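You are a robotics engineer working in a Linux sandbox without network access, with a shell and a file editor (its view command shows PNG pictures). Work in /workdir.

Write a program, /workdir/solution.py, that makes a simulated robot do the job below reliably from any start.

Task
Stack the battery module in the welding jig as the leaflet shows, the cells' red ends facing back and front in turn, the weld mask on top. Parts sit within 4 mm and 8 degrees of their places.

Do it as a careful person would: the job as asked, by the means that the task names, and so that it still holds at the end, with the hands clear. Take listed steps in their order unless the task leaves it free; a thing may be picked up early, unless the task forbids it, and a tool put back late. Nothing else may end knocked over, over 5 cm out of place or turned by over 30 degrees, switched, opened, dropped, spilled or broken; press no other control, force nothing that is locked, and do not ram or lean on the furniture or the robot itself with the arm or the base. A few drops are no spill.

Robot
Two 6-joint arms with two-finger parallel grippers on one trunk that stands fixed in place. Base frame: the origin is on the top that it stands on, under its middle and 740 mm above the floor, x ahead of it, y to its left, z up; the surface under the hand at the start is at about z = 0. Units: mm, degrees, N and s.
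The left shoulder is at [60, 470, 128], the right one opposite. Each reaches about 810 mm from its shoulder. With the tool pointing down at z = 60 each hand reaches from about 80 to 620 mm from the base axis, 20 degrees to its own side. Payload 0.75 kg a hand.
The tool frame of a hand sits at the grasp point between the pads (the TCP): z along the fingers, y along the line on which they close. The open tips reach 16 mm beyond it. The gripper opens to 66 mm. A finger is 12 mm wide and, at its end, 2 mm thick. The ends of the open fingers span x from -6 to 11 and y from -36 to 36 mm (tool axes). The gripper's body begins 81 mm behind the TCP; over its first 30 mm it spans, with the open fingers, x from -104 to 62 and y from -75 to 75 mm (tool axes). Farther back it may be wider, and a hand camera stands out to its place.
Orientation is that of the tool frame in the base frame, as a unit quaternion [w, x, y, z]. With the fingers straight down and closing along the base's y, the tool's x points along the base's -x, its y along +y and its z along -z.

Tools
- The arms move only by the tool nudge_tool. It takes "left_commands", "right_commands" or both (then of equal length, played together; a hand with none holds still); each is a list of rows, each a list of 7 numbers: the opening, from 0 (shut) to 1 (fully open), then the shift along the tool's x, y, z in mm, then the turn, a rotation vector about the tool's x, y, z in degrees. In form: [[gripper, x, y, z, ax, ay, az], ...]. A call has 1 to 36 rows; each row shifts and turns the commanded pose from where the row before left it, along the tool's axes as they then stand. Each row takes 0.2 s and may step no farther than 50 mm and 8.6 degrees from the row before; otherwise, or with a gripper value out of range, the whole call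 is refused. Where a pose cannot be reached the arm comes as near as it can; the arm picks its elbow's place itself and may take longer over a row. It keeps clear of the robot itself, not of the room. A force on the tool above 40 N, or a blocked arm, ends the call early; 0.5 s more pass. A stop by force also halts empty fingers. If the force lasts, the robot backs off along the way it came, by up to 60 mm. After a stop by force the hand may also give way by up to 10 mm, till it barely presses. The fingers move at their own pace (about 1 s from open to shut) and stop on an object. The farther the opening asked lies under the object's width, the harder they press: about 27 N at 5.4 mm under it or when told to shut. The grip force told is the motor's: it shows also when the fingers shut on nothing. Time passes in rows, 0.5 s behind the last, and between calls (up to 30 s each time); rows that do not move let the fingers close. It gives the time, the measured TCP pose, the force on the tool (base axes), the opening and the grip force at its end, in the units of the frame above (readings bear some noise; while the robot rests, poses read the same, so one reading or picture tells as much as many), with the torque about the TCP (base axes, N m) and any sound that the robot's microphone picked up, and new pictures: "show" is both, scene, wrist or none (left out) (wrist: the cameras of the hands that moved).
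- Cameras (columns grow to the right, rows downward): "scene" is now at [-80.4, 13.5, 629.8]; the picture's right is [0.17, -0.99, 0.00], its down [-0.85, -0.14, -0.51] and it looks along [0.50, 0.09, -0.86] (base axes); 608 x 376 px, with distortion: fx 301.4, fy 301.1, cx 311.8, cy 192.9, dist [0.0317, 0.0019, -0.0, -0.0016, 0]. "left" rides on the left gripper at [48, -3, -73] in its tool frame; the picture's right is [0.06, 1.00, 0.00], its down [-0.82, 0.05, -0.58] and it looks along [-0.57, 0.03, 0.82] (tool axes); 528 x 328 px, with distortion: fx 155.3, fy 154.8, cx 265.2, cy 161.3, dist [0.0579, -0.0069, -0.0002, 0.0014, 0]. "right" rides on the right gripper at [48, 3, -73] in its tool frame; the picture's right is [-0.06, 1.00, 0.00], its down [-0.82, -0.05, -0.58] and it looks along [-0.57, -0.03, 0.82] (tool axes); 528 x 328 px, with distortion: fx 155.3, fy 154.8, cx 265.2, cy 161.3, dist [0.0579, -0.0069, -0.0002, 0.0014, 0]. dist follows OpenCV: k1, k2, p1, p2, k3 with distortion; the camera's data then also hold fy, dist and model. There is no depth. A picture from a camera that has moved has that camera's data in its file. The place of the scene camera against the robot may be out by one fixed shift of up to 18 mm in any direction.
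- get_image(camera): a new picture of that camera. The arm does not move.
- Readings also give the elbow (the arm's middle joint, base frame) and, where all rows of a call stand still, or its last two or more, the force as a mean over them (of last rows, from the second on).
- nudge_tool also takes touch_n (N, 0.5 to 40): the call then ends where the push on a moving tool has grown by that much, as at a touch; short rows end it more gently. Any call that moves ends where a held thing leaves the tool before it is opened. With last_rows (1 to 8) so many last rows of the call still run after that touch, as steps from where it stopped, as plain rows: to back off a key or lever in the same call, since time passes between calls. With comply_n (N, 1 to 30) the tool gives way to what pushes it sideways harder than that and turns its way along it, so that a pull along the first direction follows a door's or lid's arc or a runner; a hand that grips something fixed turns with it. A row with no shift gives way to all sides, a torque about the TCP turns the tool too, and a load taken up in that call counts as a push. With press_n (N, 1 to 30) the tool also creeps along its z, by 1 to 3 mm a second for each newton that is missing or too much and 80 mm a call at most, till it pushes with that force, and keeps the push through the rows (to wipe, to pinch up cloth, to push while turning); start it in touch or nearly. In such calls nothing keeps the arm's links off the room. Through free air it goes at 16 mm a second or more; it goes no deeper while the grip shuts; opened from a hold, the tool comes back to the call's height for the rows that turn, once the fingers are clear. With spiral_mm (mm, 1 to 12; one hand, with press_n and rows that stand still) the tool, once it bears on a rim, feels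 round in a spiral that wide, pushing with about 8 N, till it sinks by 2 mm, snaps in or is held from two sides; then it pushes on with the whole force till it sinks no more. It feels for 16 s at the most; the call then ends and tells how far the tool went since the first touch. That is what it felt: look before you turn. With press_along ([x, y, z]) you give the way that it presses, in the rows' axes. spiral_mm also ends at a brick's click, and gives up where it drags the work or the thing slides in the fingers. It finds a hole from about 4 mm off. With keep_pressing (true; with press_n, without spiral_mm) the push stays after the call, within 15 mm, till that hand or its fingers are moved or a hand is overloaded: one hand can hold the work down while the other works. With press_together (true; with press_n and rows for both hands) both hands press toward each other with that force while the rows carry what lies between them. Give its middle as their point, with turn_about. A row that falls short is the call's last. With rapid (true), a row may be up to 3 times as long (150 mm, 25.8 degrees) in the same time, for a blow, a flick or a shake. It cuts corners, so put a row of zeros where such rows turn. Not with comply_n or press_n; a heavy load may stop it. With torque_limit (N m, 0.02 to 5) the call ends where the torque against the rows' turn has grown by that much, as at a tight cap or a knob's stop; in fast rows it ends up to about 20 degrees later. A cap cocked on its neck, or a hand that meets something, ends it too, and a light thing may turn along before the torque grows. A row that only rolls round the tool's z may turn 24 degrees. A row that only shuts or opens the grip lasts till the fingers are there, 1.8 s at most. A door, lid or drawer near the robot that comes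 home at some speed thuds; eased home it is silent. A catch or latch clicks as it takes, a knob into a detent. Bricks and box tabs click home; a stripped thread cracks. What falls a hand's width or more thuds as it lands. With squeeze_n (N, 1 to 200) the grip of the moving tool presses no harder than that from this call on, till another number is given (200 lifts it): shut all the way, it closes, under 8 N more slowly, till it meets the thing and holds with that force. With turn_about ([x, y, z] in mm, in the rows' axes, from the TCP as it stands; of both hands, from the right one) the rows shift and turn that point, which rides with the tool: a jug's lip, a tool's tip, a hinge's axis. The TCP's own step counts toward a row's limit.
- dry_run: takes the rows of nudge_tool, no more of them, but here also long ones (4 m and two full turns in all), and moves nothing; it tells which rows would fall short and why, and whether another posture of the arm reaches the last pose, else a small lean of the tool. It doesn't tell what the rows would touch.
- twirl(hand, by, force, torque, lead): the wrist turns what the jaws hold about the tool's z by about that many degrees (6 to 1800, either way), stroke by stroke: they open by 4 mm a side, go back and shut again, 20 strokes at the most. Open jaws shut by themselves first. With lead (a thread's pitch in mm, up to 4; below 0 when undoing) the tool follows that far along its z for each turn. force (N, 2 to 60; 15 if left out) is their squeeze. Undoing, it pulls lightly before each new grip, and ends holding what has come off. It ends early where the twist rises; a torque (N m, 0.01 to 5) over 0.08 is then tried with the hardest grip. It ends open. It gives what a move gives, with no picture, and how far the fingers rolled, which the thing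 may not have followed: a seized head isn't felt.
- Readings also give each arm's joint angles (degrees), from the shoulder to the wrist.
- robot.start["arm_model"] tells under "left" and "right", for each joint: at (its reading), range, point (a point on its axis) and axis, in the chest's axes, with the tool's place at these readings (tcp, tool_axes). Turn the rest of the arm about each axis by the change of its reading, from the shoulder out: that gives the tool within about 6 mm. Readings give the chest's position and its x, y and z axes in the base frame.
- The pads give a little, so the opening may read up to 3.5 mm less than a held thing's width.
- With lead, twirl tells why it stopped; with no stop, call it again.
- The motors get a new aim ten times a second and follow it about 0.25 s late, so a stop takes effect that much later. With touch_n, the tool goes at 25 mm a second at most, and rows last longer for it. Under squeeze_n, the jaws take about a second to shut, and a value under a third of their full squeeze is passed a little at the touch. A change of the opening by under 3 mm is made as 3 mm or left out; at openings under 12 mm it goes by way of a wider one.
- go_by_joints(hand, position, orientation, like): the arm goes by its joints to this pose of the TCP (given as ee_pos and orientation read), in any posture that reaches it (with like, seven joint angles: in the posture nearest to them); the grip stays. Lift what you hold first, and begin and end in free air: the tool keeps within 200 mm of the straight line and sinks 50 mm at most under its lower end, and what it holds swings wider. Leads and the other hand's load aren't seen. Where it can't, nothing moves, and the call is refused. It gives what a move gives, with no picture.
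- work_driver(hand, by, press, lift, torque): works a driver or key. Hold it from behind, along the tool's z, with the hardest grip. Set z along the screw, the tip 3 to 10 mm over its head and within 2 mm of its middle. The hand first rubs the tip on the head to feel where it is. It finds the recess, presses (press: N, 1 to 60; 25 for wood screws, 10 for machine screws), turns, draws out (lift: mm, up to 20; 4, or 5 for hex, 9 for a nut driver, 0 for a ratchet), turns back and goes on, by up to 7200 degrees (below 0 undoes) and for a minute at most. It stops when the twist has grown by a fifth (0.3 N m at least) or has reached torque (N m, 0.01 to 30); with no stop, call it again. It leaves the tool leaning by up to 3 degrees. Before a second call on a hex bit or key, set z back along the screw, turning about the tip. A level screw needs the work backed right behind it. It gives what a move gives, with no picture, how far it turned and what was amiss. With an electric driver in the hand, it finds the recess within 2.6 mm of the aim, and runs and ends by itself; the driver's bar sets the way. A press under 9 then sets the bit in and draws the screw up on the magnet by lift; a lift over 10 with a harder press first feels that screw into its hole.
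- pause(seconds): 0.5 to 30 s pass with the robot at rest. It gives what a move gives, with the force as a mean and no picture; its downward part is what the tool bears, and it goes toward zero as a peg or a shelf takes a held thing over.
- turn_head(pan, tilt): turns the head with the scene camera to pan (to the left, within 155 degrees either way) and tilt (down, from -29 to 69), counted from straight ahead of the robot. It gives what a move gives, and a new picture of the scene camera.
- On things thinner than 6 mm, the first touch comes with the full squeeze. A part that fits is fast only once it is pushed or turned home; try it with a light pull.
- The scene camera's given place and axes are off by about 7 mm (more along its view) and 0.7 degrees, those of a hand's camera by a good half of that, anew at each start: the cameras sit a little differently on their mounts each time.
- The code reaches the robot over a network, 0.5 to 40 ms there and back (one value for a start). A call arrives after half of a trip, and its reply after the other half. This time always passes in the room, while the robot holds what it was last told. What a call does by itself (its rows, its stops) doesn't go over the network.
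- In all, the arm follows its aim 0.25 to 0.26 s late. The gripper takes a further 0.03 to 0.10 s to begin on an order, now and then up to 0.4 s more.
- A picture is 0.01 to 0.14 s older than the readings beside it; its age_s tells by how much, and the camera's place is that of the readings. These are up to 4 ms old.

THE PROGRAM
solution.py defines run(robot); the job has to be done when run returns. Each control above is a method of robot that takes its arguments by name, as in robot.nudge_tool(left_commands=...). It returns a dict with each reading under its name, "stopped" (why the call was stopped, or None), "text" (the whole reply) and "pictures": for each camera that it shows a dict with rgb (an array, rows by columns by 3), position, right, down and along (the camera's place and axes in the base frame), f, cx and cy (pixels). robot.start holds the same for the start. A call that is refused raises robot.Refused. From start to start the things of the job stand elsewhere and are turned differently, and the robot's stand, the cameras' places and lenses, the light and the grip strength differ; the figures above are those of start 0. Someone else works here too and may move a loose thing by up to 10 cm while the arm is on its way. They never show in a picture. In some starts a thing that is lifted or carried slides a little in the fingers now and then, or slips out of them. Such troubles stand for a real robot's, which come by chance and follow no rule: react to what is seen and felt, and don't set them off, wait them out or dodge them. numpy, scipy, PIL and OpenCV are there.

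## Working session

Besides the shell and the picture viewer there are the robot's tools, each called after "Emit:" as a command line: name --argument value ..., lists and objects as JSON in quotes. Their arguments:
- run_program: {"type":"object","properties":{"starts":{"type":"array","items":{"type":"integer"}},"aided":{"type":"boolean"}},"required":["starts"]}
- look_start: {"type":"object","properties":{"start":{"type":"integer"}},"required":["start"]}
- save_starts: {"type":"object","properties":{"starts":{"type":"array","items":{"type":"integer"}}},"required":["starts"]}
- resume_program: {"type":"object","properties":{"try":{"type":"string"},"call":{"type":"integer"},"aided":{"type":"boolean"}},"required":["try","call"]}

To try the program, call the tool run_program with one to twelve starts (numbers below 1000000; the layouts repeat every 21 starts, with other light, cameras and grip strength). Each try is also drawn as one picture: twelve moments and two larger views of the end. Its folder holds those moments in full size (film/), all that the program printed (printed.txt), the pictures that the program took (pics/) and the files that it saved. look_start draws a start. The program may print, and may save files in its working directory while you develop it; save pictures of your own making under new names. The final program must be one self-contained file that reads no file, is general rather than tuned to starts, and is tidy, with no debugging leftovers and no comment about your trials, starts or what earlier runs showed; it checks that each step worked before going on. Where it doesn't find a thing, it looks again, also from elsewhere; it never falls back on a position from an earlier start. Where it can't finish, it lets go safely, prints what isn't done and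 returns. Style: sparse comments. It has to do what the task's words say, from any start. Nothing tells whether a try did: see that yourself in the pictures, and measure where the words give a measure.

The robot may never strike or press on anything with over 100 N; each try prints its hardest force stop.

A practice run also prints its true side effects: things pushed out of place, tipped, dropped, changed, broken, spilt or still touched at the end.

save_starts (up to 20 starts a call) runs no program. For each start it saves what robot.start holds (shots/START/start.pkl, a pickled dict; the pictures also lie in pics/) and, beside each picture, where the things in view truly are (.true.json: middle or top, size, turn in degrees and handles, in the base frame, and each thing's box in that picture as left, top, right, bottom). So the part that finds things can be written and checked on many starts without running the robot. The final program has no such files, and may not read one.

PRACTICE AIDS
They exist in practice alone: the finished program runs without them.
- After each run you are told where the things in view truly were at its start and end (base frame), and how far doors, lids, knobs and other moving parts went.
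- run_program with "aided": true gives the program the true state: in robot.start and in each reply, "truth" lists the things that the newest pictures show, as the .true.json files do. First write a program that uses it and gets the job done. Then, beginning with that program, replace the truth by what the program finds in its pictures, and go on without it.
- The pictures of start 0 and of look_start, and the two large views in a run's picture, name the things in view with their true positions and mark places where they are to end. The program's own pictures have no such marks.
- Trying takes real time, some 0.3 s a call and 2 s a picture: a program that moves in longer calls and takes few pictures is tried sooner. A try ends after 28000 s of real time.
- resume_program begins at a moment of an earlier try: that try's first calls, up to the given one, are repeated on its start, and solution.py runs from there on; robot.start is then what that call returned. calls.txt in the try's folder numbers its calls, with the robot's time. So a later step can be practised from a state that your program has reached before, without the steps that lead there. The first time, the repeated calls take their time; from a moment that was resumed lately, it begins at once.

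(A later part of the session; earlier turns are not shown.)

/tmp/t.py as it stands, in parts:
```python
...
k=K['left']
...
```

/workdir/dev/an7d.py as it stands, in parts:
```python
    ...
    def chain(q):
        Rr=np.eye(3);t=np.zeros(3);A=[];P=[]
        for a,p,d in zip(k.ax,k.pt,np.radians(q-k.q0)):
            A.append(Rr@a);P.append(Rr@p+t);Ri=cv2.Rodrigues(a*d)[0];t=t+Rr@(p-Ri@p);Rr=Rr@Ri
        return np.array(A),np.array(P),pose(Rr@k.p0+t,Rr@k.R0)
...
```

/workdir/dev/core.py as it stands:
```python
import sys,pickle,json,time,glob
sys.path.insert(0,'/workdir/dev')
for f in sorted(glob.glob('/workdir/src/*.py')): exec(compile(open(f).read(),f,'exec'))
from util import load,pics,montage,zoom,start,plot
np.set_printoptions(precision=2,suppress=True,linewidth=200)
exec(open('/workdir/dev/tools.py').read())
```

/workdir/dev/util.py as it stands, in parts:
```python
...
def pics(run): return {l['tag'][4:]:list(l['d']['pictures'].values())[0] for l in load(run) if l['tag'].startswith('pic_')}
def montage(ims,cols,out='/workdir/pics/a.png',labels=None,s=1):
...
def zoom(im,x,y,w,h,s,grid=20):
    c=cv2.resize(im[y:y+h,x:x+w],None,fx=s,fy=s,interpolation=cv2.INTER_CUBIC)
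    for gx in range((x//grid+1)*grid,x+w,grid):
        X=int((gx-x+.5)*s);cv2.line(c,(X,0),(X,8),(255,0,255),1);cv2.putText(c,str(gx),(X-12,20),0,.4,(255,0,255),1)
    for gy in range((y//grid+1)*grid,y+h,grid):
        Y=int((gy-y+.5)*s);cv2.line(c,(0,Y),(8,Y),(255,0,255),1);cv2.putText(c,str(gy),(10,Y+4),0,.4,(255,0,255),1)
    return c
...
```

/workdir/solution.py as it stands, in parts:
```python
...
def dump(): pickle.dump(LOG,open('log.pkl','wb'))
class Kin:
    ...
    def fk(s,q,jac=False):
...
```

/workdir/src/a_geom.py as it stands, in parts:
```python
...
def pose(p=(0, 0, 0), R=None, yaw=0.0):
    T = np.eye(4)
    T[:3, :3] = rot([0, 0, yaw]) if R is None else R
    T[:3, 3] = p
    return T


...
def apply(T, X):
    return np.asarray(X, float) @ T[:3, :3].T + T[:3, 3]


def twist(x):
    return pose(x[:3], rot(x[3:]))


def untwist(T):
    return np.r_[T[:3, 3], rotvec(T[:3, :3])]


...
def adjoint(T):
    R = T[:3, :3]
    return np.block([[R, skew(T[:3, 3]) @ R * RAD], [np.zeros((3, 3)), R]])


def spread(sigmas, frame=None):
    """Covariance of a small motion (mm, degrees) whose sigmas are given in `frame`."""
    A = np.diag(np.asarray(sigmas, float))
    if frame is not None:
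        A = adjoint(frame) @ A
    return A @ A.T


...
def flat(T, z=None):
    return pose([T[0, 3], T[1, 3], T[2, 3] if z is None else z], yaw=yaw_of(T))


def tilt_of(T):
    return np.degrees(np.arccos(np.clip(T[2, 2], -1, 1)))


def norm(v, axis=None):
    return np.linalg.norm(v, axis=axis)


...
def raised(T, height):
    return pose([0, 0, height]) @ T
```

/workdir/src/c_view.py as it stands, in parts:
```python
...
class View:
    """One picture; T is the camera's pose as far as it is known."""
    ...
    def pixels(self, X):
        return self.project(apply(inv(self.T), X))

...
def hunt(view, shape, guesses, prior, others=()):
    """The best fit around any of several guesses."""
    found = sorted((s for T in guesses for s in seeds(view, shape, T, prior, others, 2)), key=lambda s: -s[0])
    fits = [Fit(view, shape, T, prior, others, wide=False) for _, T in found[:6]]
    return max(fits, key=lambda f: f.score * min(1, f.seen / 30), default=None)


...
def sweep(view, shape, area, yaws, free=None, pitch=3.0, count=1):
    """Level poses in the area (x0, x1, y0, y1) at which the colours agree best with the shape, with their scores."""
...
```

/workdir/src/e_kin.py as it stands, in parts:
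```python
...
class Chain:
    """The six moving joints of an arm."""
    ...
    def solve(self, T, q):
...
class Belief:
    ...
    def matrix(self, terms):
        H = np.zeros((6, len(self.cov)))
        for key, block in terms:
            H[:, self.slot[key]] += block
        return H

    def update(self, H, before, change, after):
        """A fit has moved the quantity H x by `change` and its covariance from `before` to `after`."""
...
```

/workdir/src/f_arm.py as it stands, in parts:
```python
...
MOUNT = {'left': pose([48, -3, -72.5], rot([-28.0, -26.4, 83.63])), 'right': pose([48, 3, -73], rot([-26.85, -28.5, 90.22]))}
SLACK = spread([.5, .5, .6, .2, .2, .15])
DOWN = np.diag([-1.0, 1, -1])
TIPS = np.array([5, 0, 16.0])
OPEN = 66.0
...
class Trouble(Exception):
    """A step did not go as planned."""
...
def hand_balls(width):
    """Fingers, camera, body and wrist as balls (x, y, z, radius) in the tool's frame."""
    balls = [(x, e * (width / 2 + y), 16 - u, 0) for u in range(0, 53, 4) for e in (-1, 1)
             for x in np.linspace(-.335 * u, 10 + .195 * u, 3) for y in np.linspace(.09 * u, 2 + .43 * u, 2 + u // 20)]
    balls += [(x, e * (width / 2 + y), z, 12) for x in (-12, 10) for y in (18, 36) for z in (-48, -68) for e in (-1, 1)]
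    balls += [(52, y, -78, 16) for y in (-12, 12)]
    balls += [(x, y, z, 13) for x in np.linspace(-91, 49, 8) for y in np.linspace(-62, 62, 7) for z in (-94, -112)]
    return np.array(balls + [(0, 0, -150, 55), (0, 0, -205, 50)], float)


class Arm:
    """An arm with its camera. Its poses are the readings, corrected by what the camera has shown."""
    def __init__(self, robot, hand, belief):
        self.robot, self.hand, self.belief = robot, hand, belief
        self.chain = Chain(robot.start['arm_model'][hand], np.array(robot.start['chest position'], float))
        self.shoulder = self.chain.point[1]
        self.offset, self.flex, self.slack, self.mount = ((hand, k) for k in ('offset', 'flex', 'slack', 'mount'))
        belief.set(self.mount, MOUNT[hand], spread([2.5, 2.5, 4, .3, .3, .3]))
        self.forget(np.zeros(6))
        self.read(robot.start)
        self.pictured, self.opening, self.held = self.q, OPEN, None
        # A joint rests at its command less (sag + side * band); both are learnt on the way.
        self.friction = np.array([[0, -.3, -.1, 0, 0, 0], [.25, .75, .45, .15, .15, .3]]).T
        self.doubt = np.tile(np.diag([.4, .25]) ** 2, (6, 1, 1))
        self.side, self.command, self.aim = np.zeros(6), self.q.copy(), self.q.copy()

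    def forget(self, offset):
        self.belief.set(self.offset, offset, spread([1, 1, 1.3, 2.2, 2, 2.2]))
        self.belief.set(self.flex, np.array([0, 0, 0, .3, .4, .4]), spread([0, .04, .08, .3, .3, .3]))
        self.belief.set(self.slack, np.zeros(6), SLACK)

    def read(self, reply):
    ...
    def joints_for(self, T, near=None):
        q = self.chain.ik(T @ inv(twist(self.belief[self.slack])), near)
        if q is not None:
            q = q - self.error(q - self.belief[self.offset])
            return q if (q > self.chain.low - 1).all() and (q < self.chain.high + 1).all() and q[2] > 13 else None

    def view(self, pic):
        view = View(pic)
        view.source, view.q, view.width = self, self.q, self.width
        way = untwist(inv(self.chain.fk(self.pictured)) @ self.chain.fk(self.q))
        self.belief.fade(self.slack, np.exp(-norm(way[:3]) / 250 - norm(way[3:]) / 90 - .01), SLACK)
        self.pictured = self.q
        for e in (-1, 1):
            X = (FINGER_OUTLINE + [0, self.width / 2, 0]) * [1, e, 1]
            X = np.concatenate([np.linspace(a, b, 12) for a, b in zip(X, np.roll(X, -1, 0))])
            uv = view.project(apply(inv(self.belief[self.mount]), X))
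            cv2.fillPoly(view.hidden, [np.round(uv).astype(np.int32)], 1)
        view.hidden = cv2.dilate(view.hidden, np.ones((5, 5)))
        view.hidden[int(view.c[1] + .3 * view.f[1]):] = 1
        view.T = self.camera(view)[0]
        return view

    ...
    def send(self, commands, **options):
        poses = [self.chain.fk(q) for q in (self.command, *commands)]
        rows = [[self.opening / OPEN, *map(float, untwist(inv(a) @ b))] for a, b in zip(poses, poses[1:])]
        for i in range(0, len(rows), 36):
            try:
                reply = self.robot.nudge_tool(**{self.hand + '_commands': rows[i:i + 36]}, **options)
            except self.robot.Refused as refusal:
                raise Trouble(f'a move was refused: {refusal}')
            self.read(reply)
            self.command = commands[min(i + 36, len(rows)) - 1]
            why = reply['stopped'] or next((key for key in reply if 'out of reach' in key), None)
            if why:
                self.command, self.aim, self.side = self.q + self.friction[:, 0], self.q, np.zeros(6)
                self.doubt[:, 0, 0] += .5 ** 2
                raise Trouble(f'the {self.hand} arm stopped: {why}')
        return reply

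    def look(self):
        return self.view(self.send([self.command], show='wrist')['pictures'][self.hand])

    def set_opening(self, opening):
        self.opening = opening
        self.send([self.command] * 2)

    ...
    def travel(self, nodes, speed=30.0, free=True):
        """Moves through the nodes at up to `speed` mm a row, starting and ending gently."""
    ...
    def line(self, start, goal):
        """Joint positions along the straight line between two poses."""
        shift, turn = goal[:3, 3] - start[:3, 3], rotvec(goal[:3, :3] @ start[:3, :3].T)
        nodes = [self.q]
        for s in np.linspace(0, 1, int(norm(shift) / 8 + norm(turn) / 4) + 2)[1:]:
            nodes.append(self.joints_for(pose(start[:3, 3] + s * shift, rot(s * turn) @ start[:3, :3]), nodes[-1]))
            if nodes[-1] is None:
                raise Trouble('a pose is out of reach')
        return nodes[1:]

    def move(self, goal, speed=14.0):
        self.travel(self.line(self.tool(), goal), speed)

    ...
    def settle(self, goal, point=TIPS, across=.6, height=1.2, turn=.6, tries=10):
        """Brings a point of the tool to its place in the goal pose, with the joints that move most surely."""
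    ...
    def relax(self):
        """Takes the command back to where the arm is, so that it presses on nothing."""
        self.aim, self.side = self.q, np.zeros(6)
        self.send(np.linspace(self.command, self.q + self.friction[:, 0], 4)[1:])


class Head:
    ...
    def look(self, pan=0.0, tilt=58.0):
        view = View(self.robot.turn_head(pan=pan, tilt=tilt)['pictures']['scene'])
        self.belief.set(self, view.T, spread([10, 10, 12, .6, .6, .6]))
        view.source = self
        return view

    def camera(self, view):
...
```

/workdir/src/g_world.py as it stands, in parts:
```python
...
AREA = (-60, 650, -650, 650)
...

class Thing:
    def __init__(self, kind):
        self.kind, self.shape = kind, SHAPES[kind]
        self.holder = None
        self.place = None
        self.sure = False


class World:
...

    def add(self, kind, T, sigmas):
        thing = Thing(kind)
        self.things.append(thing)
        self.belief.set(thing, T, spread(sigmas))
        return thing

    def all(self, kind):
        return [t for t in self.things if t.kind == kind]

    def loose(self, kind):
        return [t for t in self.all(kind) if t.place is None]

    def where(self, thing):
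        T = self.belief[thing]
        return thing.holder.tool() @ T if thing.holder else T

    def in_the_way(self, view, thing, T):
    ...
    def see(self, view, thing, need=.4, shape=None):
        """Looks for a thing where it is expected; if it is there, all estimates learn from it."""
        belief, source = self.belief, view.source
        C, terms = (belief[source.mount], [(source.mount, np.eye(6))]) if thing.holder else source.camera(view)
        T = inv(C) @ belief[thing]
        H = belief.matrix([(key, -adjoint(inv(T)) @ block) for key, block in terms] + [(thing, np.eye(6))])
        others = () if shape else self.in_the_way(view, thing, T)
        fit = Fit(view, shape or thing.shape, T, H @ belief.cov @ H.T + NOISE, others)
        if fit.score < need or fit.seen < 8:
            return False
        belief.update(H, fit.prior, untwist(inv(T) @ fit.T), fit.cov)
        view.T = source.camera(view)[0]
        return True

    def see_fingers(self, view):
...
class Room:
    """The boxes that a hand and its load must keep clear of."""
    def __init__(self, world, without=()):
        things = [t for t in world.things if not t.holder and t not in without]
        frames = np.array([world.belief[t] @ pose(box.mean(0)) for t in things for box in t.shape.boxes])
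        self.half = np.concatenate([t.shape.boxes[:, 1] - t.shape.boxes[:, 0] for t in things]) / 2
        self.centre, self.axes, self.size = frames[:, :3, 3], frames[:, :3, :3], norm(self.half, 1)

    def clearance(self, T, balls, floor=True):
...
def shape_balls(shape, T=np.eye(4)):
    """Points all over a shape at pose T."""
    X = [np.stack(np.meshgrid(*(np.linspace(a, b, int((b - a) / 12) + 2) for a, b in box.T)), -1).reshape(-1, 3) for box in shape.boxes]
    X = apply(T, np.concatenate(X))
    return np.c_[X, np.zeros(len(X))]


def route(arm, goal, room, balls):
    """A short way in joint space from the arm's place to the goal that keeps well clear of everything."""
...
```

```bash
cd /workdir; python - <<'EOF'
import re
p='src/g_world.py';s=open(p).read()
s=s.replace('''class Thing:
    def __init__(self, kind):
        self.kind, self.shape = kind, SHAPES[kind]
        self.holder = None
        self.place = None
        self.sure = False
''','''class Thing:
    """Its pose is kept in the frame of the arm that holds it, else of the base it rests in, else of the robot."""

    def __init__(self, kind, base=None):
        self.kind, self.shape = kind, SHAPES[kind]
        self.holder, self.base = None, base
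        self.done = self.sure = False
''')
s=s.replace('''    def add(self, kind, T, sigmas):
        thing = Thing(kind)''','''    def add(self, kind, T, sigmas, base=None):
        thing = Thing(kind, base)''')
s=s.replace("if t.place is None]","if not t.done]")
s=s.replace('''        return thing.holder.tool() @ T if thing.holder else T
''','''        return thing.holder.tool() @ T if thing.holder else self.belief[thing.base] @ T if thing.base else T
''')
s=s.replace('''        T = inv(C) @ belief[thing]
        H = belief.matrix([(key, -adjoint(inv(T)) @ block) for key, block in terms] + [(thing, np.eye(6))])
''','''        T = inv(C) @ (belief[thing] if thing.holder else self.where(thing))
        terms = [(key, -adjoint(inv(T)) @ block) for key, block in terms] + [(thing, np.eye(6))]
        H = belief.matrix(terms + ([(thing.base, adjoint(inv(belief[thing])))] if thing.base else []))
''')
s=s.replace('''        if fit.score < need or fit.seen < 8:''','''        note_fit(view, thing, fit)  #dev
        if fit.score < need or fit.seen < 8:''')
s=s.replace("frames = np.array([world.belief[t] @ pose(box.mean(0))","frames = np.array([world.where(t) @ pose(box.mean(0))")
open(p,'w').write(s)
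p='src/f_arm.py';s=open(p).read()
s=s.replace('''        self.forget(np.zeros(6))
''','''        belief.set(self.offset, np.zeros(6), spread([1, 1, 1.3, 2.2, 2, 2.2]))
        belief.set(self.flex, np.array([0, 0, 0, .3, .4, .4]), spread([0, .04, .08, .3, .3, .3]))
        belief.set(self.slack, np.zeros(6), SLACK)
''')
s=re.sub(r"    def forget\(self, offset\):.*?\n\n","",s,flags=re.S,count=1)
s=s.replace("self.pictured, self.opening, self.held = self.q, OPEN, None","self.pictured, self.opening, self.held, self.parked = self.q, OPEN, None, False")
s=s.replace('''        view = View(pic)
        view.source, view.q''','''        view = View(pic)
        view.call = len(CALLS)  #dev
        view.source, view.q''')
s=s.replace('''        view.source = self
''','''        view.source = self
        view.call = len(CALLS)  #dev
''')
s=s.replace('''            self.command = commands[min(i + 36, len(rows)) - 1]
''','''            self.command = commands[min(i + 36, len(rows)) - 1]
            note_arm(self)  #dev
''')
open(p,'w').write(s)
EOF
cat > src/h_job.py <<'EOF'


# ---------------------------------------------------------------- the job

ON_TABLE = [8, 8, .5, .2, .2, 4]
IN_HOLDER = [1.2, 1.2, .5, .7, .7, 1.5]
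IN_JIG = [.6, .6, .4, .5, .5, .8]
SWEEPS = {'tray': range(-45, 46, 4), 'rack': range(-45, 46, 4), 'carrier': range(0, 360, 4), 'mask': range(0, 180, 4)}


def grips(shape):
    """The ways to hold a shape: their cost and the tool's pose in the shape's frame."""
    return [(abs(lean) / 8, pose([0, spot, shape.tips + 5 * abs(np.sin(lean * RAD))],
                                 rot([0, 0, shape.closing + flip]) @ rot([0, -lean, 0]) @ DOWN) @ pose(-TIPS))
            for lean in shape.leans for flip in (0, 180) for spot in shape.spots]


class Place:
    """Where a part is to be put down: its pose in the base, and the heights over it at which it enters something."""

    def __init__(self, base, T, entries, final=True):
        self.base, self.T, self.entries, self.final = base, T, entries, final


class Job:
    def __init__(self, robot):
        self.robot = robot
        self.world = World(robot)
        self.belief, self.arms = self.world.belief, self.world.arms
        self.jig = None

    # ---- moving

    def balls(self, arm):
        if arm.held:
            return np.r_[hand_balls(arm.width), shape_balls(arm.held.shape, self.belief[arm.held])]
        return hand_balls(max(arm.width, arm.opening))

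    def drive(self, arm, T):
        q = arm.joints_for(T)
        if q is None:
            raise Trouble('a pose is out of reach')
        arm.travel(route(arm, q, Room(self.world), self.balls(arm)))

    def park(self, arm):
        if not arm.parked:
            self.drive(arm, pose([330, arm.shoulder[1], 320], rot([0, -10, 0]) @ DOWN))
            arm.parked = True

    def go(self, arm, T):
        for other in self.arms:
            if other is not arm:
                self.park(other)
        arm.parked = False
        self.drive(arm, T)

    def vantage(self, arm, point, heading, slant, distances):
        """A pose in free air from which the hand's camera sees the point, or None."""
        room, balls, turn = Room(self.world), self.balls(arm), rot([0, 0, heading])
        for distance in distances:
            for lean in (slant - 10, slant - 20, slant):
                T = pose(point + turn @ rot([0, -slant, 0]) @ [0, 0, distance], turn @ rot([0, -lean, 0]) @ DOWN)
                T = T @ pose(-MOUNT[arm.hand][:3, 3])
                q = arm.joints_for(T)
                if q is not None and q[2] > 25 and room.clearance(T, balls) > 35:
                    return T

    # ---- looking

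    def survey(self):
        world = self.world
        for arm in self.arms:
            world.see_fingers(arm.view(self.robot.start['pictures'][arm.hand]))
            self.park(arm)
        view = world.head.look()
        fit = hunt(view, SHAPES['jig'], [inv(view.T) @ pose([x, y, 0]) for x in range(140, 321, 60) for y in range(-120, 121, 60)],
                   spread([13, 13, 4, .5, .5, 2.5]))
        self.jig = world.add('jig', flat(view.T @ fit.T, 0), [15, 15, .3, .05, .05, 3])
        world.see(view, self.jig, .3)
        score, T = sweep(view, SHAPES['leaflet'], (350, 650, -350, 350), range(-20, 21, 3))[0]
        world.add('leaflet', T, np.zeros(6))
        for kind, yaws in SWEEPS.items():
            score, T = sweep(view, SHAPES[kind], AREA, yaws)[0]
            note('sweep', kind, score, untwist(T))  #dev
            thing = world.add(kind, T, ON_TABLE)
            if kind in ('tray', 'rack'):
                part, spots, z = thing.shape.holds
                for x, y in spots:
                    world.add(part, pose([x, y, z]), IN_HOLDER, thing)
            world.see(view, thing, .3)
        for arm in self.arms:
            self.calibrate(arm)

    def calibrate(self, arm):
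        side = np.sign(arm.shoulder[1])
        for heading, slant in ((-80, 38), (-140, 28), (-60, 12), (0, 35), (60, 5)):
            point = apply(self.belief[self.jig], [0, side * 50, 50])
            T = self.vantage(arm, point, side * heading, slant, (250, 280, 310))
            if T is not None:
                self.go(arm, T)
                self.world.see(arm.look(), self.jig)
        note('offsets', arm.hand, self.belief[arm.offset], untwist(self.belief[self.jig]))  #dev

    def sight(self, arm, thing):
        view = arm.look()
        if thing.base:
            self.world.see(view, thing.base)
        thing.sure = self.world.see(view, thing)
        return thing.sure

    # ---- planning

    def seat(self, place):
        return self.belief[place.base] @ place.T if place.base else place.T

    def access(self, arm, tool, rise, width, room):
        """The cost of coming straight down to a pose of the tool."""
        balls, q, cost = hand_balls(width), None, 0.0
        for height in (rise, rise / 2, 0):
            q = arm.joints_for(raised(tool, height), q)
            if q is None or q[2] < 20:
                return np.inf
            gap = room.clearance(raised(tool, height), balls, floor=False)
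            if gap < 1.5:
                return np.inf
            margin = np.minimum(q - arm.chain.low, arm.chain.high - q).min()
            cost = max(cost, max(0, 42 - q[2]) ** 2 / 60 + max(0, 8 - margin) / 2 + max(0, 5 - gap))
        return cost

    def options(self, thing, start, place, arms):
        """Ways to carry a thing from the pose `start` to a place: cost, arm, grip and the turn of a thing that has no front."""
        shape, room = thing.shape, Room(self.world, [thing])
        rise = shape.boxes[:, 1, 2].max() - shape.tips + 30
        for arm in arms:
            for cost, grip in grips(shape):
                cost += self.access(arm, start @ grip, rise, shape.gap, room)
                for turn in range(0, 360, shape.period) if cost < np.inf else ():
                    tool = self.seat(place) @ pose(yaw=turn) @ grip
                    total = cost + self.access(arm, tool, place.entries[0] + 18, shape.release, room)
                    if total < np.inf:
                        yield total + norm(start[:2, 3] - arm.shoulder[:2]) / 100, thing, arm, grip, turn

    def best(self, things, place):
        return min((o for t in things for o in self.options(t, self.world.where(t), place, self.arms)), key=lambda o: o[0], default=None)

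    # ---- handling

    def pick(self, arm, thing, grip):
        world, shape = self.world, thing.shape
        top = shape.boxes[:, 1, 2].max() - shape.tips

        def tool(height=0):
            T = world.where(thing)
            return raised(flat(T) @ grip, height)

        arm.opening = shape.gap
        self.go(arm, tool(top + 30))
        if not self.sight(arm, thing):
            raise Trouble(f'the {thing.kind} is not where it was')
        arm.move(tool(top + 8))
        if not self.sight(arm, thing):
            raise Trouble(f'the {thing.kind} is not where it was')
        arm.settle(tool(top + 5), across=1.2, height=2.5, turn=1.2)
        arm.move(tool(1), 8)
        arm.settle(tool(), across=.9, height=.9, turn=.8)
        note('grip miss', arm.miss(tool(), TIPS))  #dev
        arm.set_opening(0)
        note('width', arm.width)  #dev
        if not shape.thick - 4 < arm.width < shape.thick + 2:
            raise Trouble(f'the fingers did not get the {thing.kind}')
        pads = pose(TIPS - [0, 0, 3])
        centre = apply(grip, pads[:3, 3])
        held = inv(arm.tool()) @ world.where(thing)
        miss = untwist(inv(pads) @ held @ grip @ pads) * [1, 0, 1, 0, 1, 0]
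        held = pads @ twist(miss) @ inv(pads) @ inv(grip)
        self.belief.set(thing, held, spread([1, .2, .8, .5, 1.5, .6], inv(held) @ pads))
        thing.holder, thing.base, arm.held = arm, None, thing
        arm.move(raised(arm.tool(), 35), 8)
        if not world.see(arm.look(), thing):
            note('held thing not seen')  #dev

    def put(self, arm, thing, place, turn):
        world = self.world

        def tool(height=0, shift=(0, 0, 0)):
            return pose(shift) @ raised(self.seat(place), height) @ pose(yaw=turn) @ inv(self.belief[thing])

        def look():
            view = arm.look()
            world.see(view, self.jig)
            world.see(view, thing)

        def height():
            return world.where(thing)[2, 3] - self.seat(place)[2, 3]

        self.go(arm, tool(place.entries[0] + 18))
        look()
        for entry in place.entries:
            for shift in ((0, 0, 0), (0, .8, 0), (0, -.8, 0), (.8, 0, 0), (-.8, 0, 0)):
                arm.move(tool(entry + 5), 8)
                look()
                point = self.belief[thing][:3, 3]
                ok = arm.settle(tool(entry + 3, shift), point, across=.35, height=1.2, turn=.4)
                note('settled', ok, arm.miss(tool(entry + 3, shift), point))  #dev
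                arm.push(min(12, entry + 8), 4)
                note('probe', entry, height(), arm.miss(tool(height(), shift), point))  #dev
                if height() < max(entry - 3, 2):
                    break
            else:
                raise Trouble(f'the {thing.kind} does not go in')
        arm.push(height() + 6, 15)
        note('seat', height(), arm.miss(tool(), point))  #dev
        arm.relax()
        T = world.where(thing)
        arm.set_opening(thing.shape.release)
        thing.holder, arm.held, thing.base, thing.done = None, None, place.base, place.final
        self.belief.set(thing, place.T @ pose(yaw=turn), spread(IN_JIG if place.base else [2, 2, .5, .2, .2, 2]))
        arm.move(raised(arm.tool(), thing.shape.boxes[:, 1, 2].max() - thing.shape.tips + 20), 8)
        self.sight(arm, thing)
        note('placed', thing.kind, untwist(inv(place.T @ pose(yaw=turn)) @ self.belief[thing]))  #dev

    def carry(self, option, place):
        _, thing, arm, grip, turn = option
        note('carry', thing.kind, arm.hand, option[0], untwist(place.T))  #dev
        self.pick(arm, thing, grip)
        self.put(arm, thing, place, turn)

    def stops(self, thing, place):
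        """Places where one arm may leave a thing for the other, the best first."""
        world = self.world
        if thing.kind == 'plate':
            taken = [self.belief[t][1, 3] for t in world.all('plate') if t.base is self.jig]
            free = [y for y in SLOTS if all(abs(y - other) > 10 for other in taken)]
            free.sort(key=lambda y: abs(y + self.belief[self.jig][1, 3]))
            yield from (Place(self.jig, pose([0, y, FLOOR]), [WALL_TOP - FLOOR], False) for y in free)
            return
        room, balls = Room(world, [thing]), shape_balls(thing.shape)
        spots = sorted(((x, y) for x in range(80, 441, 20) for y in range(-140, 141, 20)), key=lambda p: np.hypot(p[0] - 60, abs(p[1]) + 470))
        for x, y in spots:
            for yaw in range(0, thing.shape.period, 45):
                if room.clearance(pose([x, y, 0], yaw=yaw), balls, floor=False) > 25:
                    yield Place(None, pose([x, y, 0], yaw=yaw), [0], False)

    def fill(self, kind, place):
        things = self.world.loose(kind)
        option = self.best(things, place)
        if option is None or option[0] > 14:
            thing = min(things, key=lambda t: min(norm(self.world.where(t)[:2, 3] - arm.shoulder[:2]) for arm in self.arms))
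            for stop in self.stops(thing, place):
                first = self.best([thing], stop)
                if first and first[0] < 14 and any(o[0] < 14 for o in self.options(thing, self.seat(stop), place, self.arms)):
                    self.carry(first, stop)
                    option = self.best([thing], place)
                    break
        if option is None:
            raise Trouble(f'no arm can bring a {kind} to its place')
        self.carry(option, place)

    def steps(self):
        def at(x, y, z, entries, yaw=0):
            return Place(self.jig, pose([x, y, z], yaw=yaw), entries)

        side = np.sign(self.belief[self.world.all('rack')[0]][1, 3])
        steps = [('plate', at(0, y, FLOOR, [WALL_TOP - FLOOR])) for y in SLOTS * -side]
        steps += [('cell', at(0, BAYS[k], FLOOR, [108 if k in (0, 5) else 102, WALL_TOP - FLOOR], 180 * (k % 2))) for k in (0, 2, 4, 1, 3, 5)]
        steps += [('carrier', at(0, 0, POST_TOP, [PIN_TOP - POST_TOP]))]
        return steps

    def work(self):
        self.survey()
        for kind, place in self.steps():
            checkpoint(self)  #dev
            self.fill(kind, place)


def run(robot):
    Job(robot).work()
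EOF
cat > dev/hook.py <<'EOF'
import pickle, time, traceback, os
np.set_printoptions(precision=1, suppress=True, linewidth=200)
CALLS, NOTES, FITS, ARMS = [], [], [], []
def note(*a):
    s = f'{len(CALLS)} ' + ' '.join(f'{x:.2f}' if isinstance(x, (float, np.floating)) else str(x) for x in a)
    NOTES.append(s)
def note_fit(view, thing, fit):
    d = untwist(inv(fit.guess) @ fit.T)
    r = dict(call=view.call, cam=getattr(view.source, 'hand', 'scene'), kind=thing.kind, held=bool(thing.holder), score=fit.score, seen=fit.seen, T=fit.T, guess=fit.guess,
             prior=fit.prior, cov=fit.cov, C=view.T.copy(), width=getattr(view, 'width', 0), others=[(next(k for k, v in SHAPES.items() if v is s), T) for s, T in fit.others],
             hidden=np.packbits(view.hidden))
    if hasattr(fit, 'edges'): r.update(uv=fit.edges.uv.astype('float32'), offset=fit.offset.astype('float32'))
    FITS.append(r)
    note('  fit', len(FITS) - 1, thing.kind, 'held' if thing.holder else '', fit.score, int(fit.seen), d, 'chi', float(np.sqrt(d @ np.linalg.solve(fit.prior, d))))
def note_arm(arm):
    ARMS.append(dict(call=len(CALLS), hand=arm.hand, q=arm.q.copy(), command=np.array(arm.command), aim=np.array(arm.aim), side=arm.side.copy(), friction=arm.friction.copy(), tool=arm.tool()))
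def checkpoint(job):
    robot = job.robot
    job.robot = job.world.head.robot = None
    for a in job.arms: a.robot = None
    try:
        STATES[len(CALLS)] = pickle.dumps(job)
    except Exception as e:
        note('no checkpoint', repr(e)[:80])
    job.robot = job.world.head.robot = robot
    for a in job.arms: a.robot = robot
STATES = {}
class Recorder:
    def __init__(self, robot):
        self.inner, self.start, self.Refused = robot, robot.start, robot.Refused
    def __getattr__(self, name):
        f = getattr(self.inner, name)
        def call(**k):
            r = f(**k)
            d = {a: b for a, b in r.items() if a not in ('pictures',)}
            d['pictures'] = {c: {a: b for a, b in p.items() if a != 'rgb'} for c, p in r.get('pictures', {}).items()}
            CALLS.append((name, k, d))
            if r['stopped']: note('STOPPED', r['stopped'])
            return r
        return call
def dev_run(robot, main):
    t = time.time(); c = time.process_time()
    try:
        main(Recorder(robot))
    except Exception:
        note(traceback.format_exc()); print(traceback.format_exc()[-600:])
    print('calls', len(CALLS), 'wall', int(time.time() - t), 'cpu', int(time.process_time() - c))
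    open('notes.txt', 'w').write('\n'.join(NOTES) + '\n')
    start = dict(robot.start); start['pictures'] = {c: {a: b for a, b in p.items() if a != 'rgb'} for c, p in start.get('pictures', {}).items()}
    pickle.dump(dict(calls=CALLS, fits=FITS, arms=ARMS, start=start, states=STATES), open('log.pkl', 'wb'))
EOF
cat > build.py <<'EOF'
import sys,glob
src=''.join(open(f).read() for f in sorted(glob.glob('/workdir/src/*.py')))
if 'final' in sys.argv:
    src=''.join(l for l in src.splitlines(True) if not l.rstrip().endswith('#dev'))
else:
    src+='\n\n'+open('/workdir/dev/hook.py').read()+'\nreal_run=run\n'
    for f in sys.argv[1:]: src+=open(f).read()
    src+='\ndef run(robot): dev_run(robot, real_run)\n'
open('/workdir/solution.py','w').write(src)
compile(src,'solution.py','exec');print(len(src.splitlines()),'lines')
EOF
sed -i 's#^from util import#exec(open("/workdir/dev/hook.py").read())\nfrom util import#' dev/core.py
cat > dev/fake.py <<'EOF'
from core import *
class Fake:
    """ideal arms, blind: for testing the planning"""
    class Refused(Exception): pass
    def __init__(s,i):
        s.start=start(i);s.d={k:v for k,v in s.start.items()};s.n=0
        s.ch={h:Chain(s.start['arm_model'][h],np.array(s.start['chest position'],float)) for h in('left','right')}
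        s.q={h:np.array(s.start[h+'_joint angles'])[JOINTS] for h in s.ch};s.rows=0;s.thick=0
    def nudge_tool(s,show=None,**k):
        for h in s.ch:
            for r in k.get(h+'_commands',[]):
                assert norm(r[1:4])<=50 and norm(r[4:])<=8.6,r
                q=s.ch[h].solve(s.ch[h].fk(s.q[h])@twist(np.array(r[1:])),s.q[h]);assert q is not None
                s.q[h]=q;T=s.ch[h].fk(q);x,y,z,w=Rotation.from_matrix(T[:3,:3]).as_quat();s.rows+=1
                s.d.update({h+'_ee_pos':T[:3,3],h+'_orientation':[w,x,y,z],h+'_joint angles':np.insert(q,2,0),h+'_gripper_width':max(r[0]*66,s.thick)})
        s.n+=1
        return dict(s.d)
    def turn_head(s,**k): return dict(s.d)
EOF
cat > dev/t_plan.py <<'EOF'
from fake import *
def one(i):
    NOTES.clear();r=Fake(i);job=Job(r);w=job.world
    real=World.see
    World.see=lambda self,view,thing,*a: real(self,view,thing,*a) if isinstance(view.source,Head) else True
    Arm.look=lambda self:type('V',(),dict(source=self))()
    def push(self,depth,stride,slack=4):
        t=self.held;h=min(depth,max(0,w.where(t)[2,3]-job.seat(job.cur)[2,3]));self.move(raised(self.tool(),-h));return h
    Arm.push=push
    oc=job.carry;out=[]
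    def carry(o,p):
        job.cur=p;r.thick=o[1].shape.thick;out.append(f"{o[1].kind[:2]}{o[2].hand[0]}{'' if p.final else '*'}{o[0]:.0f}/{tilt_of(o[3]@pose(R=DOWN)):.0f}");oc(o,p)
    job.carry=carry;t=time.time()
    try: job.work()
    except Trouble as e: out.append(str(e));traceback.print_exc(limit=-3)
    World.see=real
    print(i,untwist(job.belief[job.jig])[:2],' '.join(out),'calls',r.n,'rows',r.rows,int(time.time()-t),'s',flush=True)
for i in map(int,sys.argv[1:]): one(i)
EOF
cd dev; timeout 500 python t_plan.py 0 1 2
```

```text
0 [249.96  86.2 ] no arm can bring a plate to its place calls 13 rows 194 3 s
1 [208.2  -80.42] no arm can bring a plate to its place calls 11 rows 194 3 s
2 [195.26 -19.92] no arm can bring a plate to its place calls 11 rows 192 3 sTraceback (most recent call last):
  File "/workdir/dev/t_plan.py", line 14, in one
    try: job.work()
         ~~~~~~~~^^
  File "/workdir/src/h_job.py", line 273, in work
    self.fill(kind, place)
    ~~~~~~~~~^^^^^^^^^^^^^
  File "/workdir/src/h_job.py", line 256, in fill
    raise Trouble(f'no arm can bring a {kind} to its place')
core.Trouble: no arm can bring a plate to its place
Traceback (most recent call last):
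  File "/workdir/dev/t_plan.py", line 14, in one
    try: job.work()
         ~~~~~~~~^^
  File "/workdir/src/h_job.py", line 273, in work
    self.fill(kind, place)
    ~~~~~~~~~^^^^^^^^^^^^^
  File "/workdir/src/h_job.py", line 256, in fill
    raise Trouble(f'no arm can bring a {kind} to its place')
core.Trouble: no arm can bring a plate to its place
Traceback (most recent call last):
  File "/workdir/dev/t_plan.py", line 14, in one
    try: job.work()
         ~~~~~~~~^^
  File "/workdir/src/h_job.py", line 273, in work
    self.fill(kind, place)
    ~~~~~~~~~^^^^^^^^^^^^^
  File "/workdir/src/h_job.py", line 256, in fill
    raise Trouble(f'no arm can bring a {kind} to its place')
core.Trouble: no arm can bring a plate to its place
```

```bash
cd /workdir/dev; cat > /tmp/d.py <<'EOF'
from fake import *
r=Fake(2);job=Job(r);w=job.world
real=World.see
World.see=lambda self,view,thing,*a: real(self,view,thing,*a) if isinstance(view.source,Head) else True
Arm.look=lambda self:type('V',(),dict(source=self))()
job.survey();print('\n'.join(NOTES))
t=w.all('plate')[0];arm=job.arms[1];room=Room(w,[t]);print(untwist(w.where(t)))
for c,g in grips(t.shape):
    T=w.where(t)@g
    print(c,untwist(T),arm.joints_for(T),room.clearance(T,hand_balls(20),False),job.access(arm,T,52,20,room))
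EOF
cp /tmp/d.py d.py; python d.py
```

```text
0   fit 0 jig  0.70 3 [ 7.28 -3.22  1.37 -0.04 -0.09  0.51] chi 0.46
0 sweep tray 0.73 [354. 265.   0.   0.   0.   3.]
0   fit 1 tray  0.79 32 [-3.54  1.31 -0.45  0.03  0.06  0.03] chi 0.25
0 sweep rack 0.76 [ 384. -308.    0.    0.    0.   -5.]
0   fit 2 rack  0.70 24 [ 5.26 -0.37  2.62 -0.12 -0.1   1.97] chi 0.72
0 sweep carrier 0.94 [ 108. -281.    0.    0.    0.   52.]
0   fit 3 carrier  0.59 226 [ 0.9   5.82 11.31 -0.1   0.23  0.31] chi 1.64
0 sweep mask 1.00 [201. 301.   0.   0.   0.   0.]
0   fit 4 mask  0.61 109 [ 0.29  0.59  3.33  0.22 -0.07  0.24] chi 0.65
0 offsets left [0. 0. 0. 0. 0. 0.] [195.26 -19.92   0.     0.     0.    -0.26]
0 offsets right [0. 0. 0. 0. 0. 0.] [195.26 -19.92   0.     0.     0.    -0.26]
[ 379.78 -373.94    5.99   -0.     -0.     -3.34]
0.0 [ 384.77 -374.23  101.99    5.25  179.92   -0.  ] [ 16.45   1.2  113.44   0.    65.37  19.74] 12.058673227183817 0.0
0.0 [ 374.79 -373.65  101.99  179.92   -5.25    0.  ] [  17.03   -0.48  115.5    -0.02   64.97 -159.67] 12.058673227183817 0.0
1.25 [ 381.92 -374.06  103.48    4.95  169.93   -0.44] [ 18.85  -4.85 120.93  -4.61  54.7   24.49] 11.437485915235037 0.0
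1.25 [ 377.64 -373.81  103.48 -178.95    5.22   15.65] [  14.97    5.79  107.87    3.22   75.91 -162.77] 11.437485915235069 0.0
2.5 [ 379.01 -373.89  104.44    4.66  159.94   -0.83] [ 21.78 -10.19 128.39 -12.03  44.12  32.39] 10.56518809134277 0.0
2.5 [ 380.55 -373.98  104.44 -176.63    5.15   31.14] [  13.32   12.39  100.39    5.64   86.54 -164.68] 10.565188091342778 0.3405646762080323
1.25 [ 387.47 -374.39  101.74   -4.96 -169.93   -0.43] [ 14.51   7.57 105.84   3.15  76.19  16.79] 11.179486364253988 0.0
1.25 [ 372.09 -373.49  101.74  178.95   -5.22   15.66] [  19.56   -6.37  122.99   -4.82   54.19 -154.64] 11.179486364253986 0.0
```

```bash
cd /workdir/dev; cat > d.py <<'EOF'
from core import *
P=pics('006_start10');print(list(P))
s=start(0)['pictures']
ims=[zoom(s['scene']['rgb'],340,0,200,150,4),zoom(s['scene']['rgb'],100,0,200,150,4)]
montage(ims,2)
EOF
python d.py; ls ../runs/006_start10/film
```

```text
['car0', 'car1', 'car2', 'car3', 'car4', 'car5', 'car6', 'link0', 'link1', 'link2', 'rack0', 'rack1', 'rack2', 'rack3', 'rack4', 'jig0', 'jig1', 'jig2', 'jig3', 'jig4', 'jig5', 'fing0', 'fing1', 'fing2', 'fing3', 'scene0', 'scene1']
00_0s.png
01_5s.png
02_17s.png
03_25s.png
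04_33s.png
05_47s.png
06_53s.png
07_65s.png
08_71s.png
09_77s.png
10_82s.png
11_82s.png
```

View /workdir/pics/a.png

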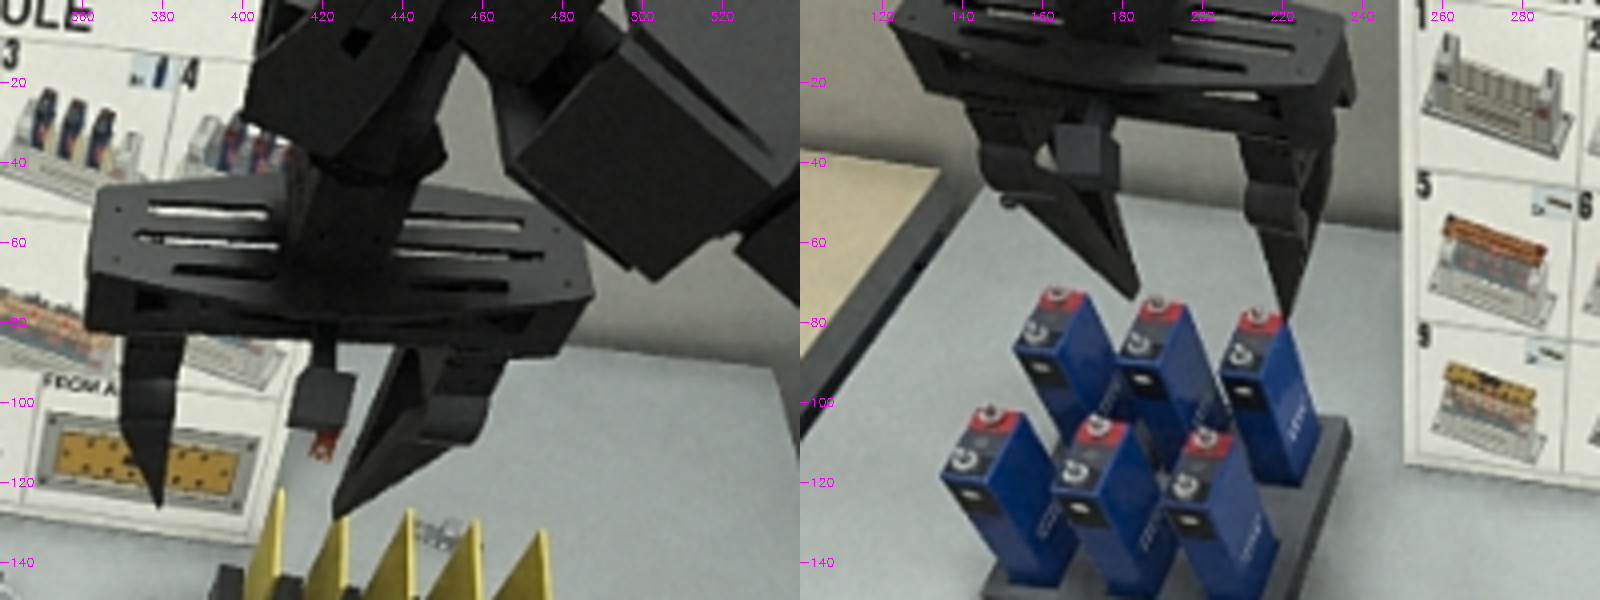

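```bash
cd /workdir/dev; cat > d.py <<'EOF'
from core import *
ims=[]
for i in (0,3,5,7,9,11):
    s=start(i);v=View(s['pictures']['scene'])
    for h in('right',):
        w,x,y,z=s[h+'_orientation'];T=pose(s[h+'_ee_pos'],Rotation.from_quat([x,y,z,w]).as_matrix())
        c=v.pixels(apply(T,[0,0,-40]));x0,y0=int(max(0,c[0]-70)),int(max(0,c[1]-60))
        im=cv2.resize(s['pictures']['scene']['rgb'][y0:y0+110,x0:x0+140],None,fx=3.6,fy=3.6,interpolation=cv2.INTER_CUBIC)
        im=(255*(im/255.)**.5).astype('uint8');im=cv2.resize(im,(504,396))
        for e in(-1,1):
            X=np.array([[10,0,16],[10,2,16],[22,30,-49],[22,34,-58],[22,34,-75],[22,7.5,-75],[22,7.5,-55]])+[0,33,0]
            uv=(v.pixels(apply(T,X*[1,e,1]))-[x0,y0]+.5)*3.6
            cv2.polylines(im,[uv.astype(np.int32)],True,(255,0,0),1)
        ims.append(im)
montage(ims,3)
EOF
python d.py
```

```text
(no output)
```

View /workdir/pics/a.png

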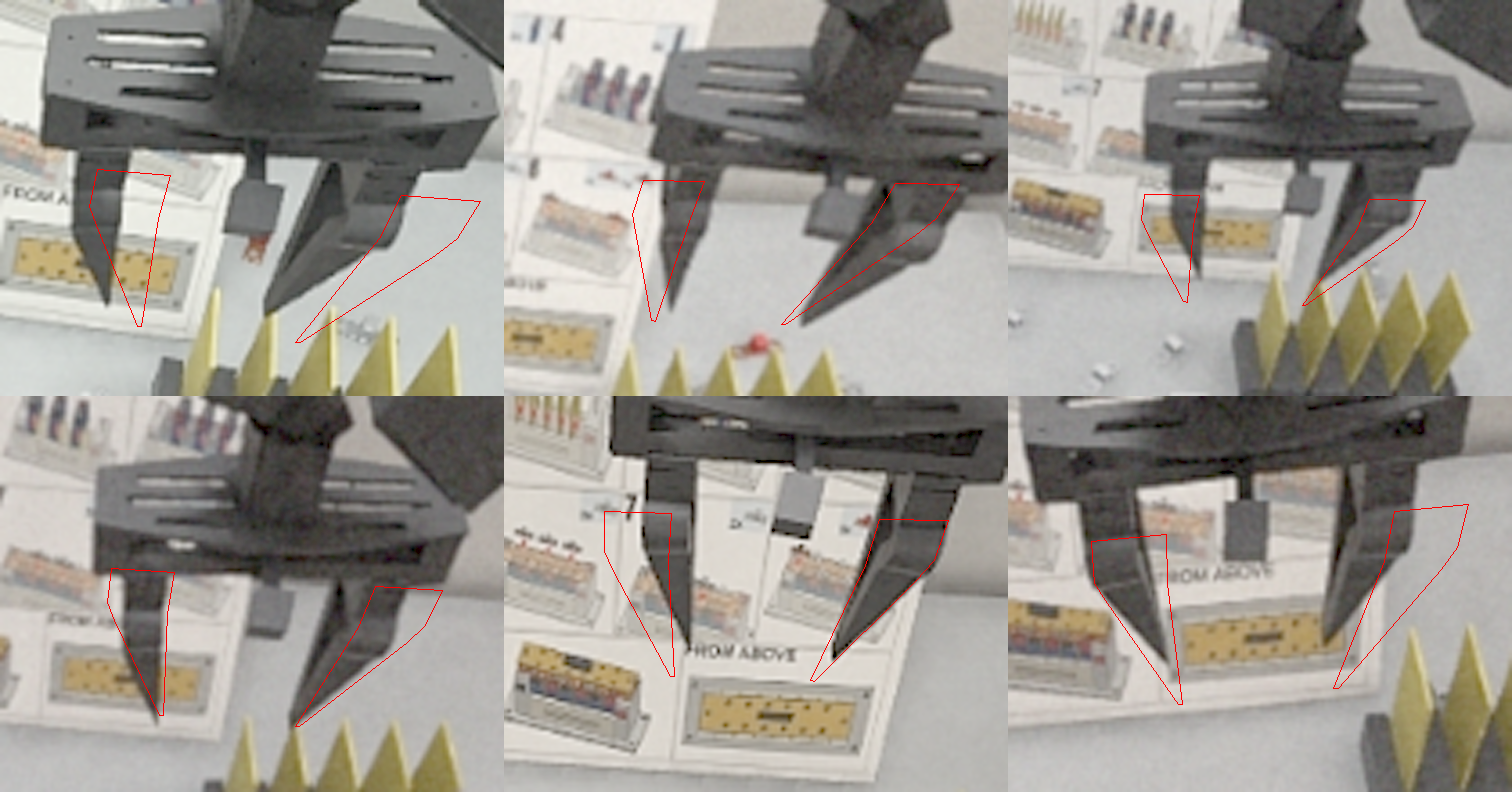

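```bash
cd /workdir; python - <<'EOF'
p='src/f_arm.py';s=open(p).read()
s=s.replace("for x in (-12, 10) for y in (18, 36) for z in (-48, -68) for e in (-1, 1)]","for x in (-12, 10) for z in (-48, -62, -76) for e in (-1, 1)]").replace("balls += [(x, e * (width / 2 + y), z, 12)","balls += [(x, e * (width / 2 + 17), z, 12)")
s=s.replace("    return np.array(balls + [(0, 0, -150, 55)","    balls += [(x, y, -135, 22) for x in (-18, 18) for y in (-85, -60, 60, 85)]\n    return np.array(balls + [(0, 0, -150, 55)")
open(p,'w').write(s)
EOF
cd dev; (timeout 550 python t_plan.py 0 1 2 3 4 5 6 7 8 9 > /tmp/a.txt 2>&1 & timeout 550 python t_plan.py 10 11 12 13 14 15 16 17 18 19 > /tmp/b.txt 2>&1; wait); cat /tmp/a.txt /tmp/b.txt | cut -c1-250
```

```text
0 [249.96  86.2 ] plr*4/0 pll5/0 plr*4/0 pll5/0 plr*4/0 pll5/0 plr8/20 plr5/0 cel3/0 cel3/0 cel3/0 cel4/0 cel4/0 cel4/0 car6/20 calls 269 rows 2083 24 s
Traceback (most recent call last):
  File "/workdir/src/h_job.py", line 55, in go
    self.drive(arm, T)
    ~~~~~~~~~~^^^^^^^^
  File "/workdir/src/h_job.py", line 43, in drive
    arm.travel(route(arm, q, Room(self.world), self.balls(arm)))
               ~~~~~^^^^^^^^^^^^^^^^^^^^^^^^^^^^^^^^^^^^^^^^^^^
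  File "/workdir/src/g_world.py", line 168, in route
    raise Trouble('there is no clear way')
core.Trouble: there is no clear way
1 [208.2  -80.42] plr3/0 plr3/0 plr3/0 plr3/0 plr3/0 cel3/0 there is no clear way calls 93 rows 684 9 s
2 [195.26 -19.92] plr4/0 plr3/0 plr4/0 plr4/0 plr4/0 cel3/0 cel3/0 cel8/18 cel4/0 cel5/10 cel*4/0 cer5/0 car5/0 calls 227 rows 1552 21 s
3 [249.39   8.75] plr*4/0 pll5/0 plr5/10 plr4/0 plr4/0 plr4/0 cel3/0 cel3/0 cel7/10 cel4/0 cel5/10 cel10/18 car5/0 calls 231 rows 1607 17 s
4 [248.53 -34.  ] plr4/0 plr3/0 plr3/0 plr4/0 plr4/0 cel3/0 cel5/10 cel*4/0 cer5/0 cel4/0 cel8/18 cel*5/0 cer5/0 car5/0 calls 245 rows 1602 25 s
5 [253.65  15.72] plr*4/0 pll5/0 plr6/10 plr4/0 plr4/0 plr4/0 cel3/0 cel3/0 cel6/10 cel4/0 cel5/0 cel9/18 car5/0 calls 229 rows 1566 19 s
6 [247.7   -9.27] plr7/20 plr4/0 plr4/0 plr4/0 plr4/0 cel3/0 cel3/0 cel8/18 cel4/0 cel5/10 cel*4/0 cer5/0 car5/0 calls 231 rows 1581 24 s
7 [244.96  76.29] plr*4/0 pll5/0 plr*4/0 pll5/0 plr*5/0 pll5/0 plr6/10 plr5/0 cel3/0 cel3/0 cel3/0 cel4/0 cel4/0 cel5/0 car6/10 calls 262 rows 1822 24 s
8 [252.92  79.76] plr*4/0 pll5/0 plr*4/0 pll5/0 plr*4/0 pll5/0 plr7/10 plr4/0 cel3/0 cel3/0 cel3/0 cel4/0 cel4/0 cel5/0 car6/20 calls 265 rows 1817 24 s
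9 [151.15  23.44] plr*3/0 pll5/0 plr3/0 plr3/0 plr3/0 plr4/0 cel2/0 cel2/0 cel4/0 cel3/0 cel3/0 cel5/10 car6/0 calls 232 rows 1597 23 s
10 [240.01 -28.74] plr4/0 plr4/0 plr4/0 plr4/0 plr4/0 cel3/0 cel4/10 cel9/18 cel4/0 cel8/18 cel*4/0 cer5/0 car5/0 calls 231 rows 1522 21 s
11 [256.27 -26.3 ] plr5/10 plr4/0 plr4/0 plr4/0 plr4/0 cel3/0 cel4/10 cel*4/0 cer5/0 cel4/0 cel8/18 cel*4/0 cer5/0 car5/0 calls 244 rows 1687 25 s
12 [253.5  -21.03] plr5/10 plr4/0 plr4/0 plr4/0 plr4/0 cel3/0 cel5/0 cel8/18 cel4/0 cel8/10 cel*5/0 cer5/0 car5/0 calls 229 rows 1563 19 s
Traceback (most recent call last):
  File "/workdir/src/h_job.py", line 55, in go
    self.drive(arm, T)
    ~~~~~~~~~~^^^^^^^^
  File "/workdir/src/h_job.py", line 43, in drive
    arm.travel(route(arm, q, Room(self.world), self.balls(arm)))
               ~~~~~^^^^^^^^^^^^^^^^^^^^^^^^^^^^^^^^^^^^^^^^^^^
  File "/workdir/src/g_world.py", line 168, in route
    raise Trouble('there is no clear way')
core.Trouble: there is no clear way
13 [261.04  72.23] plr*3/0 pll5/0 plr*3/0 pll5/0 plr*4/0 pll5/0 plr5/10 plr4/0 cel3/0 cel3/0 cel3/0 cel4/0 cel4/0 cel5/10 car*5/20 cal13/28 there is no clear way calls 275 rows 1896 21 s
14 [236.41 -19.15] plr5/10 plr3/0 plr4/0 plr4/0 plr4/0 cel2/0 cel3/0 cel7/18 cel3/0 cel5/10 cel*4/0 cer5/0 car5/0 calls 219 rows 1554 23 s
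15 [260.06 -20.81] plr6/10 plr4/0 plr4/0 plr4/0 plr4/0 cel3/0 cel5/10 cel9/18 cel4/0 cel8/18 cel*5/0 cer5/0 car5/0 calls 228 rows 1504 22 s
16 [238.54  15.94] plr*4/0 pll5/0 plr6/10 plr4/0 plr4/0 plr4/0 cel3/0 cel3/0 cel5/10 cel4/0 cel4/0 cel8/18 car5/0 calls 230 rows 1577 21 s
17 [237.28 -16.31] plr5/10 plr3/0 plr4/0 plr4/0 plr4/0 cel3/0 cel3/0 cel7/18 cel4/0 cel5/10 cel*4/0 cer5/0 car5/0 calls 227 rows 1564 24 s
18 [154.78 -29.47] plr3/0 plr3/0 plr3/0 plr3/0 plr3/0 cel2/0 cel3/0 cel7/18 cel3/0 cel5/10 cel*4/0 cer5/0 car5/0 calls 228 rows 1592 24 s
19 [265.29 -28.68] plr5/10 plr3/0 plr4/0 plr4/0 plr4/0 cel3/0 cel5/10 cel*4/0 cer5/0 cel4/0 cel9/18 cel*5/0 cer5/0 car5/0 calls 241 rows 1626 25 s
```

```bash
cd /workdir; python build.py
```

```text
1431 lines
```

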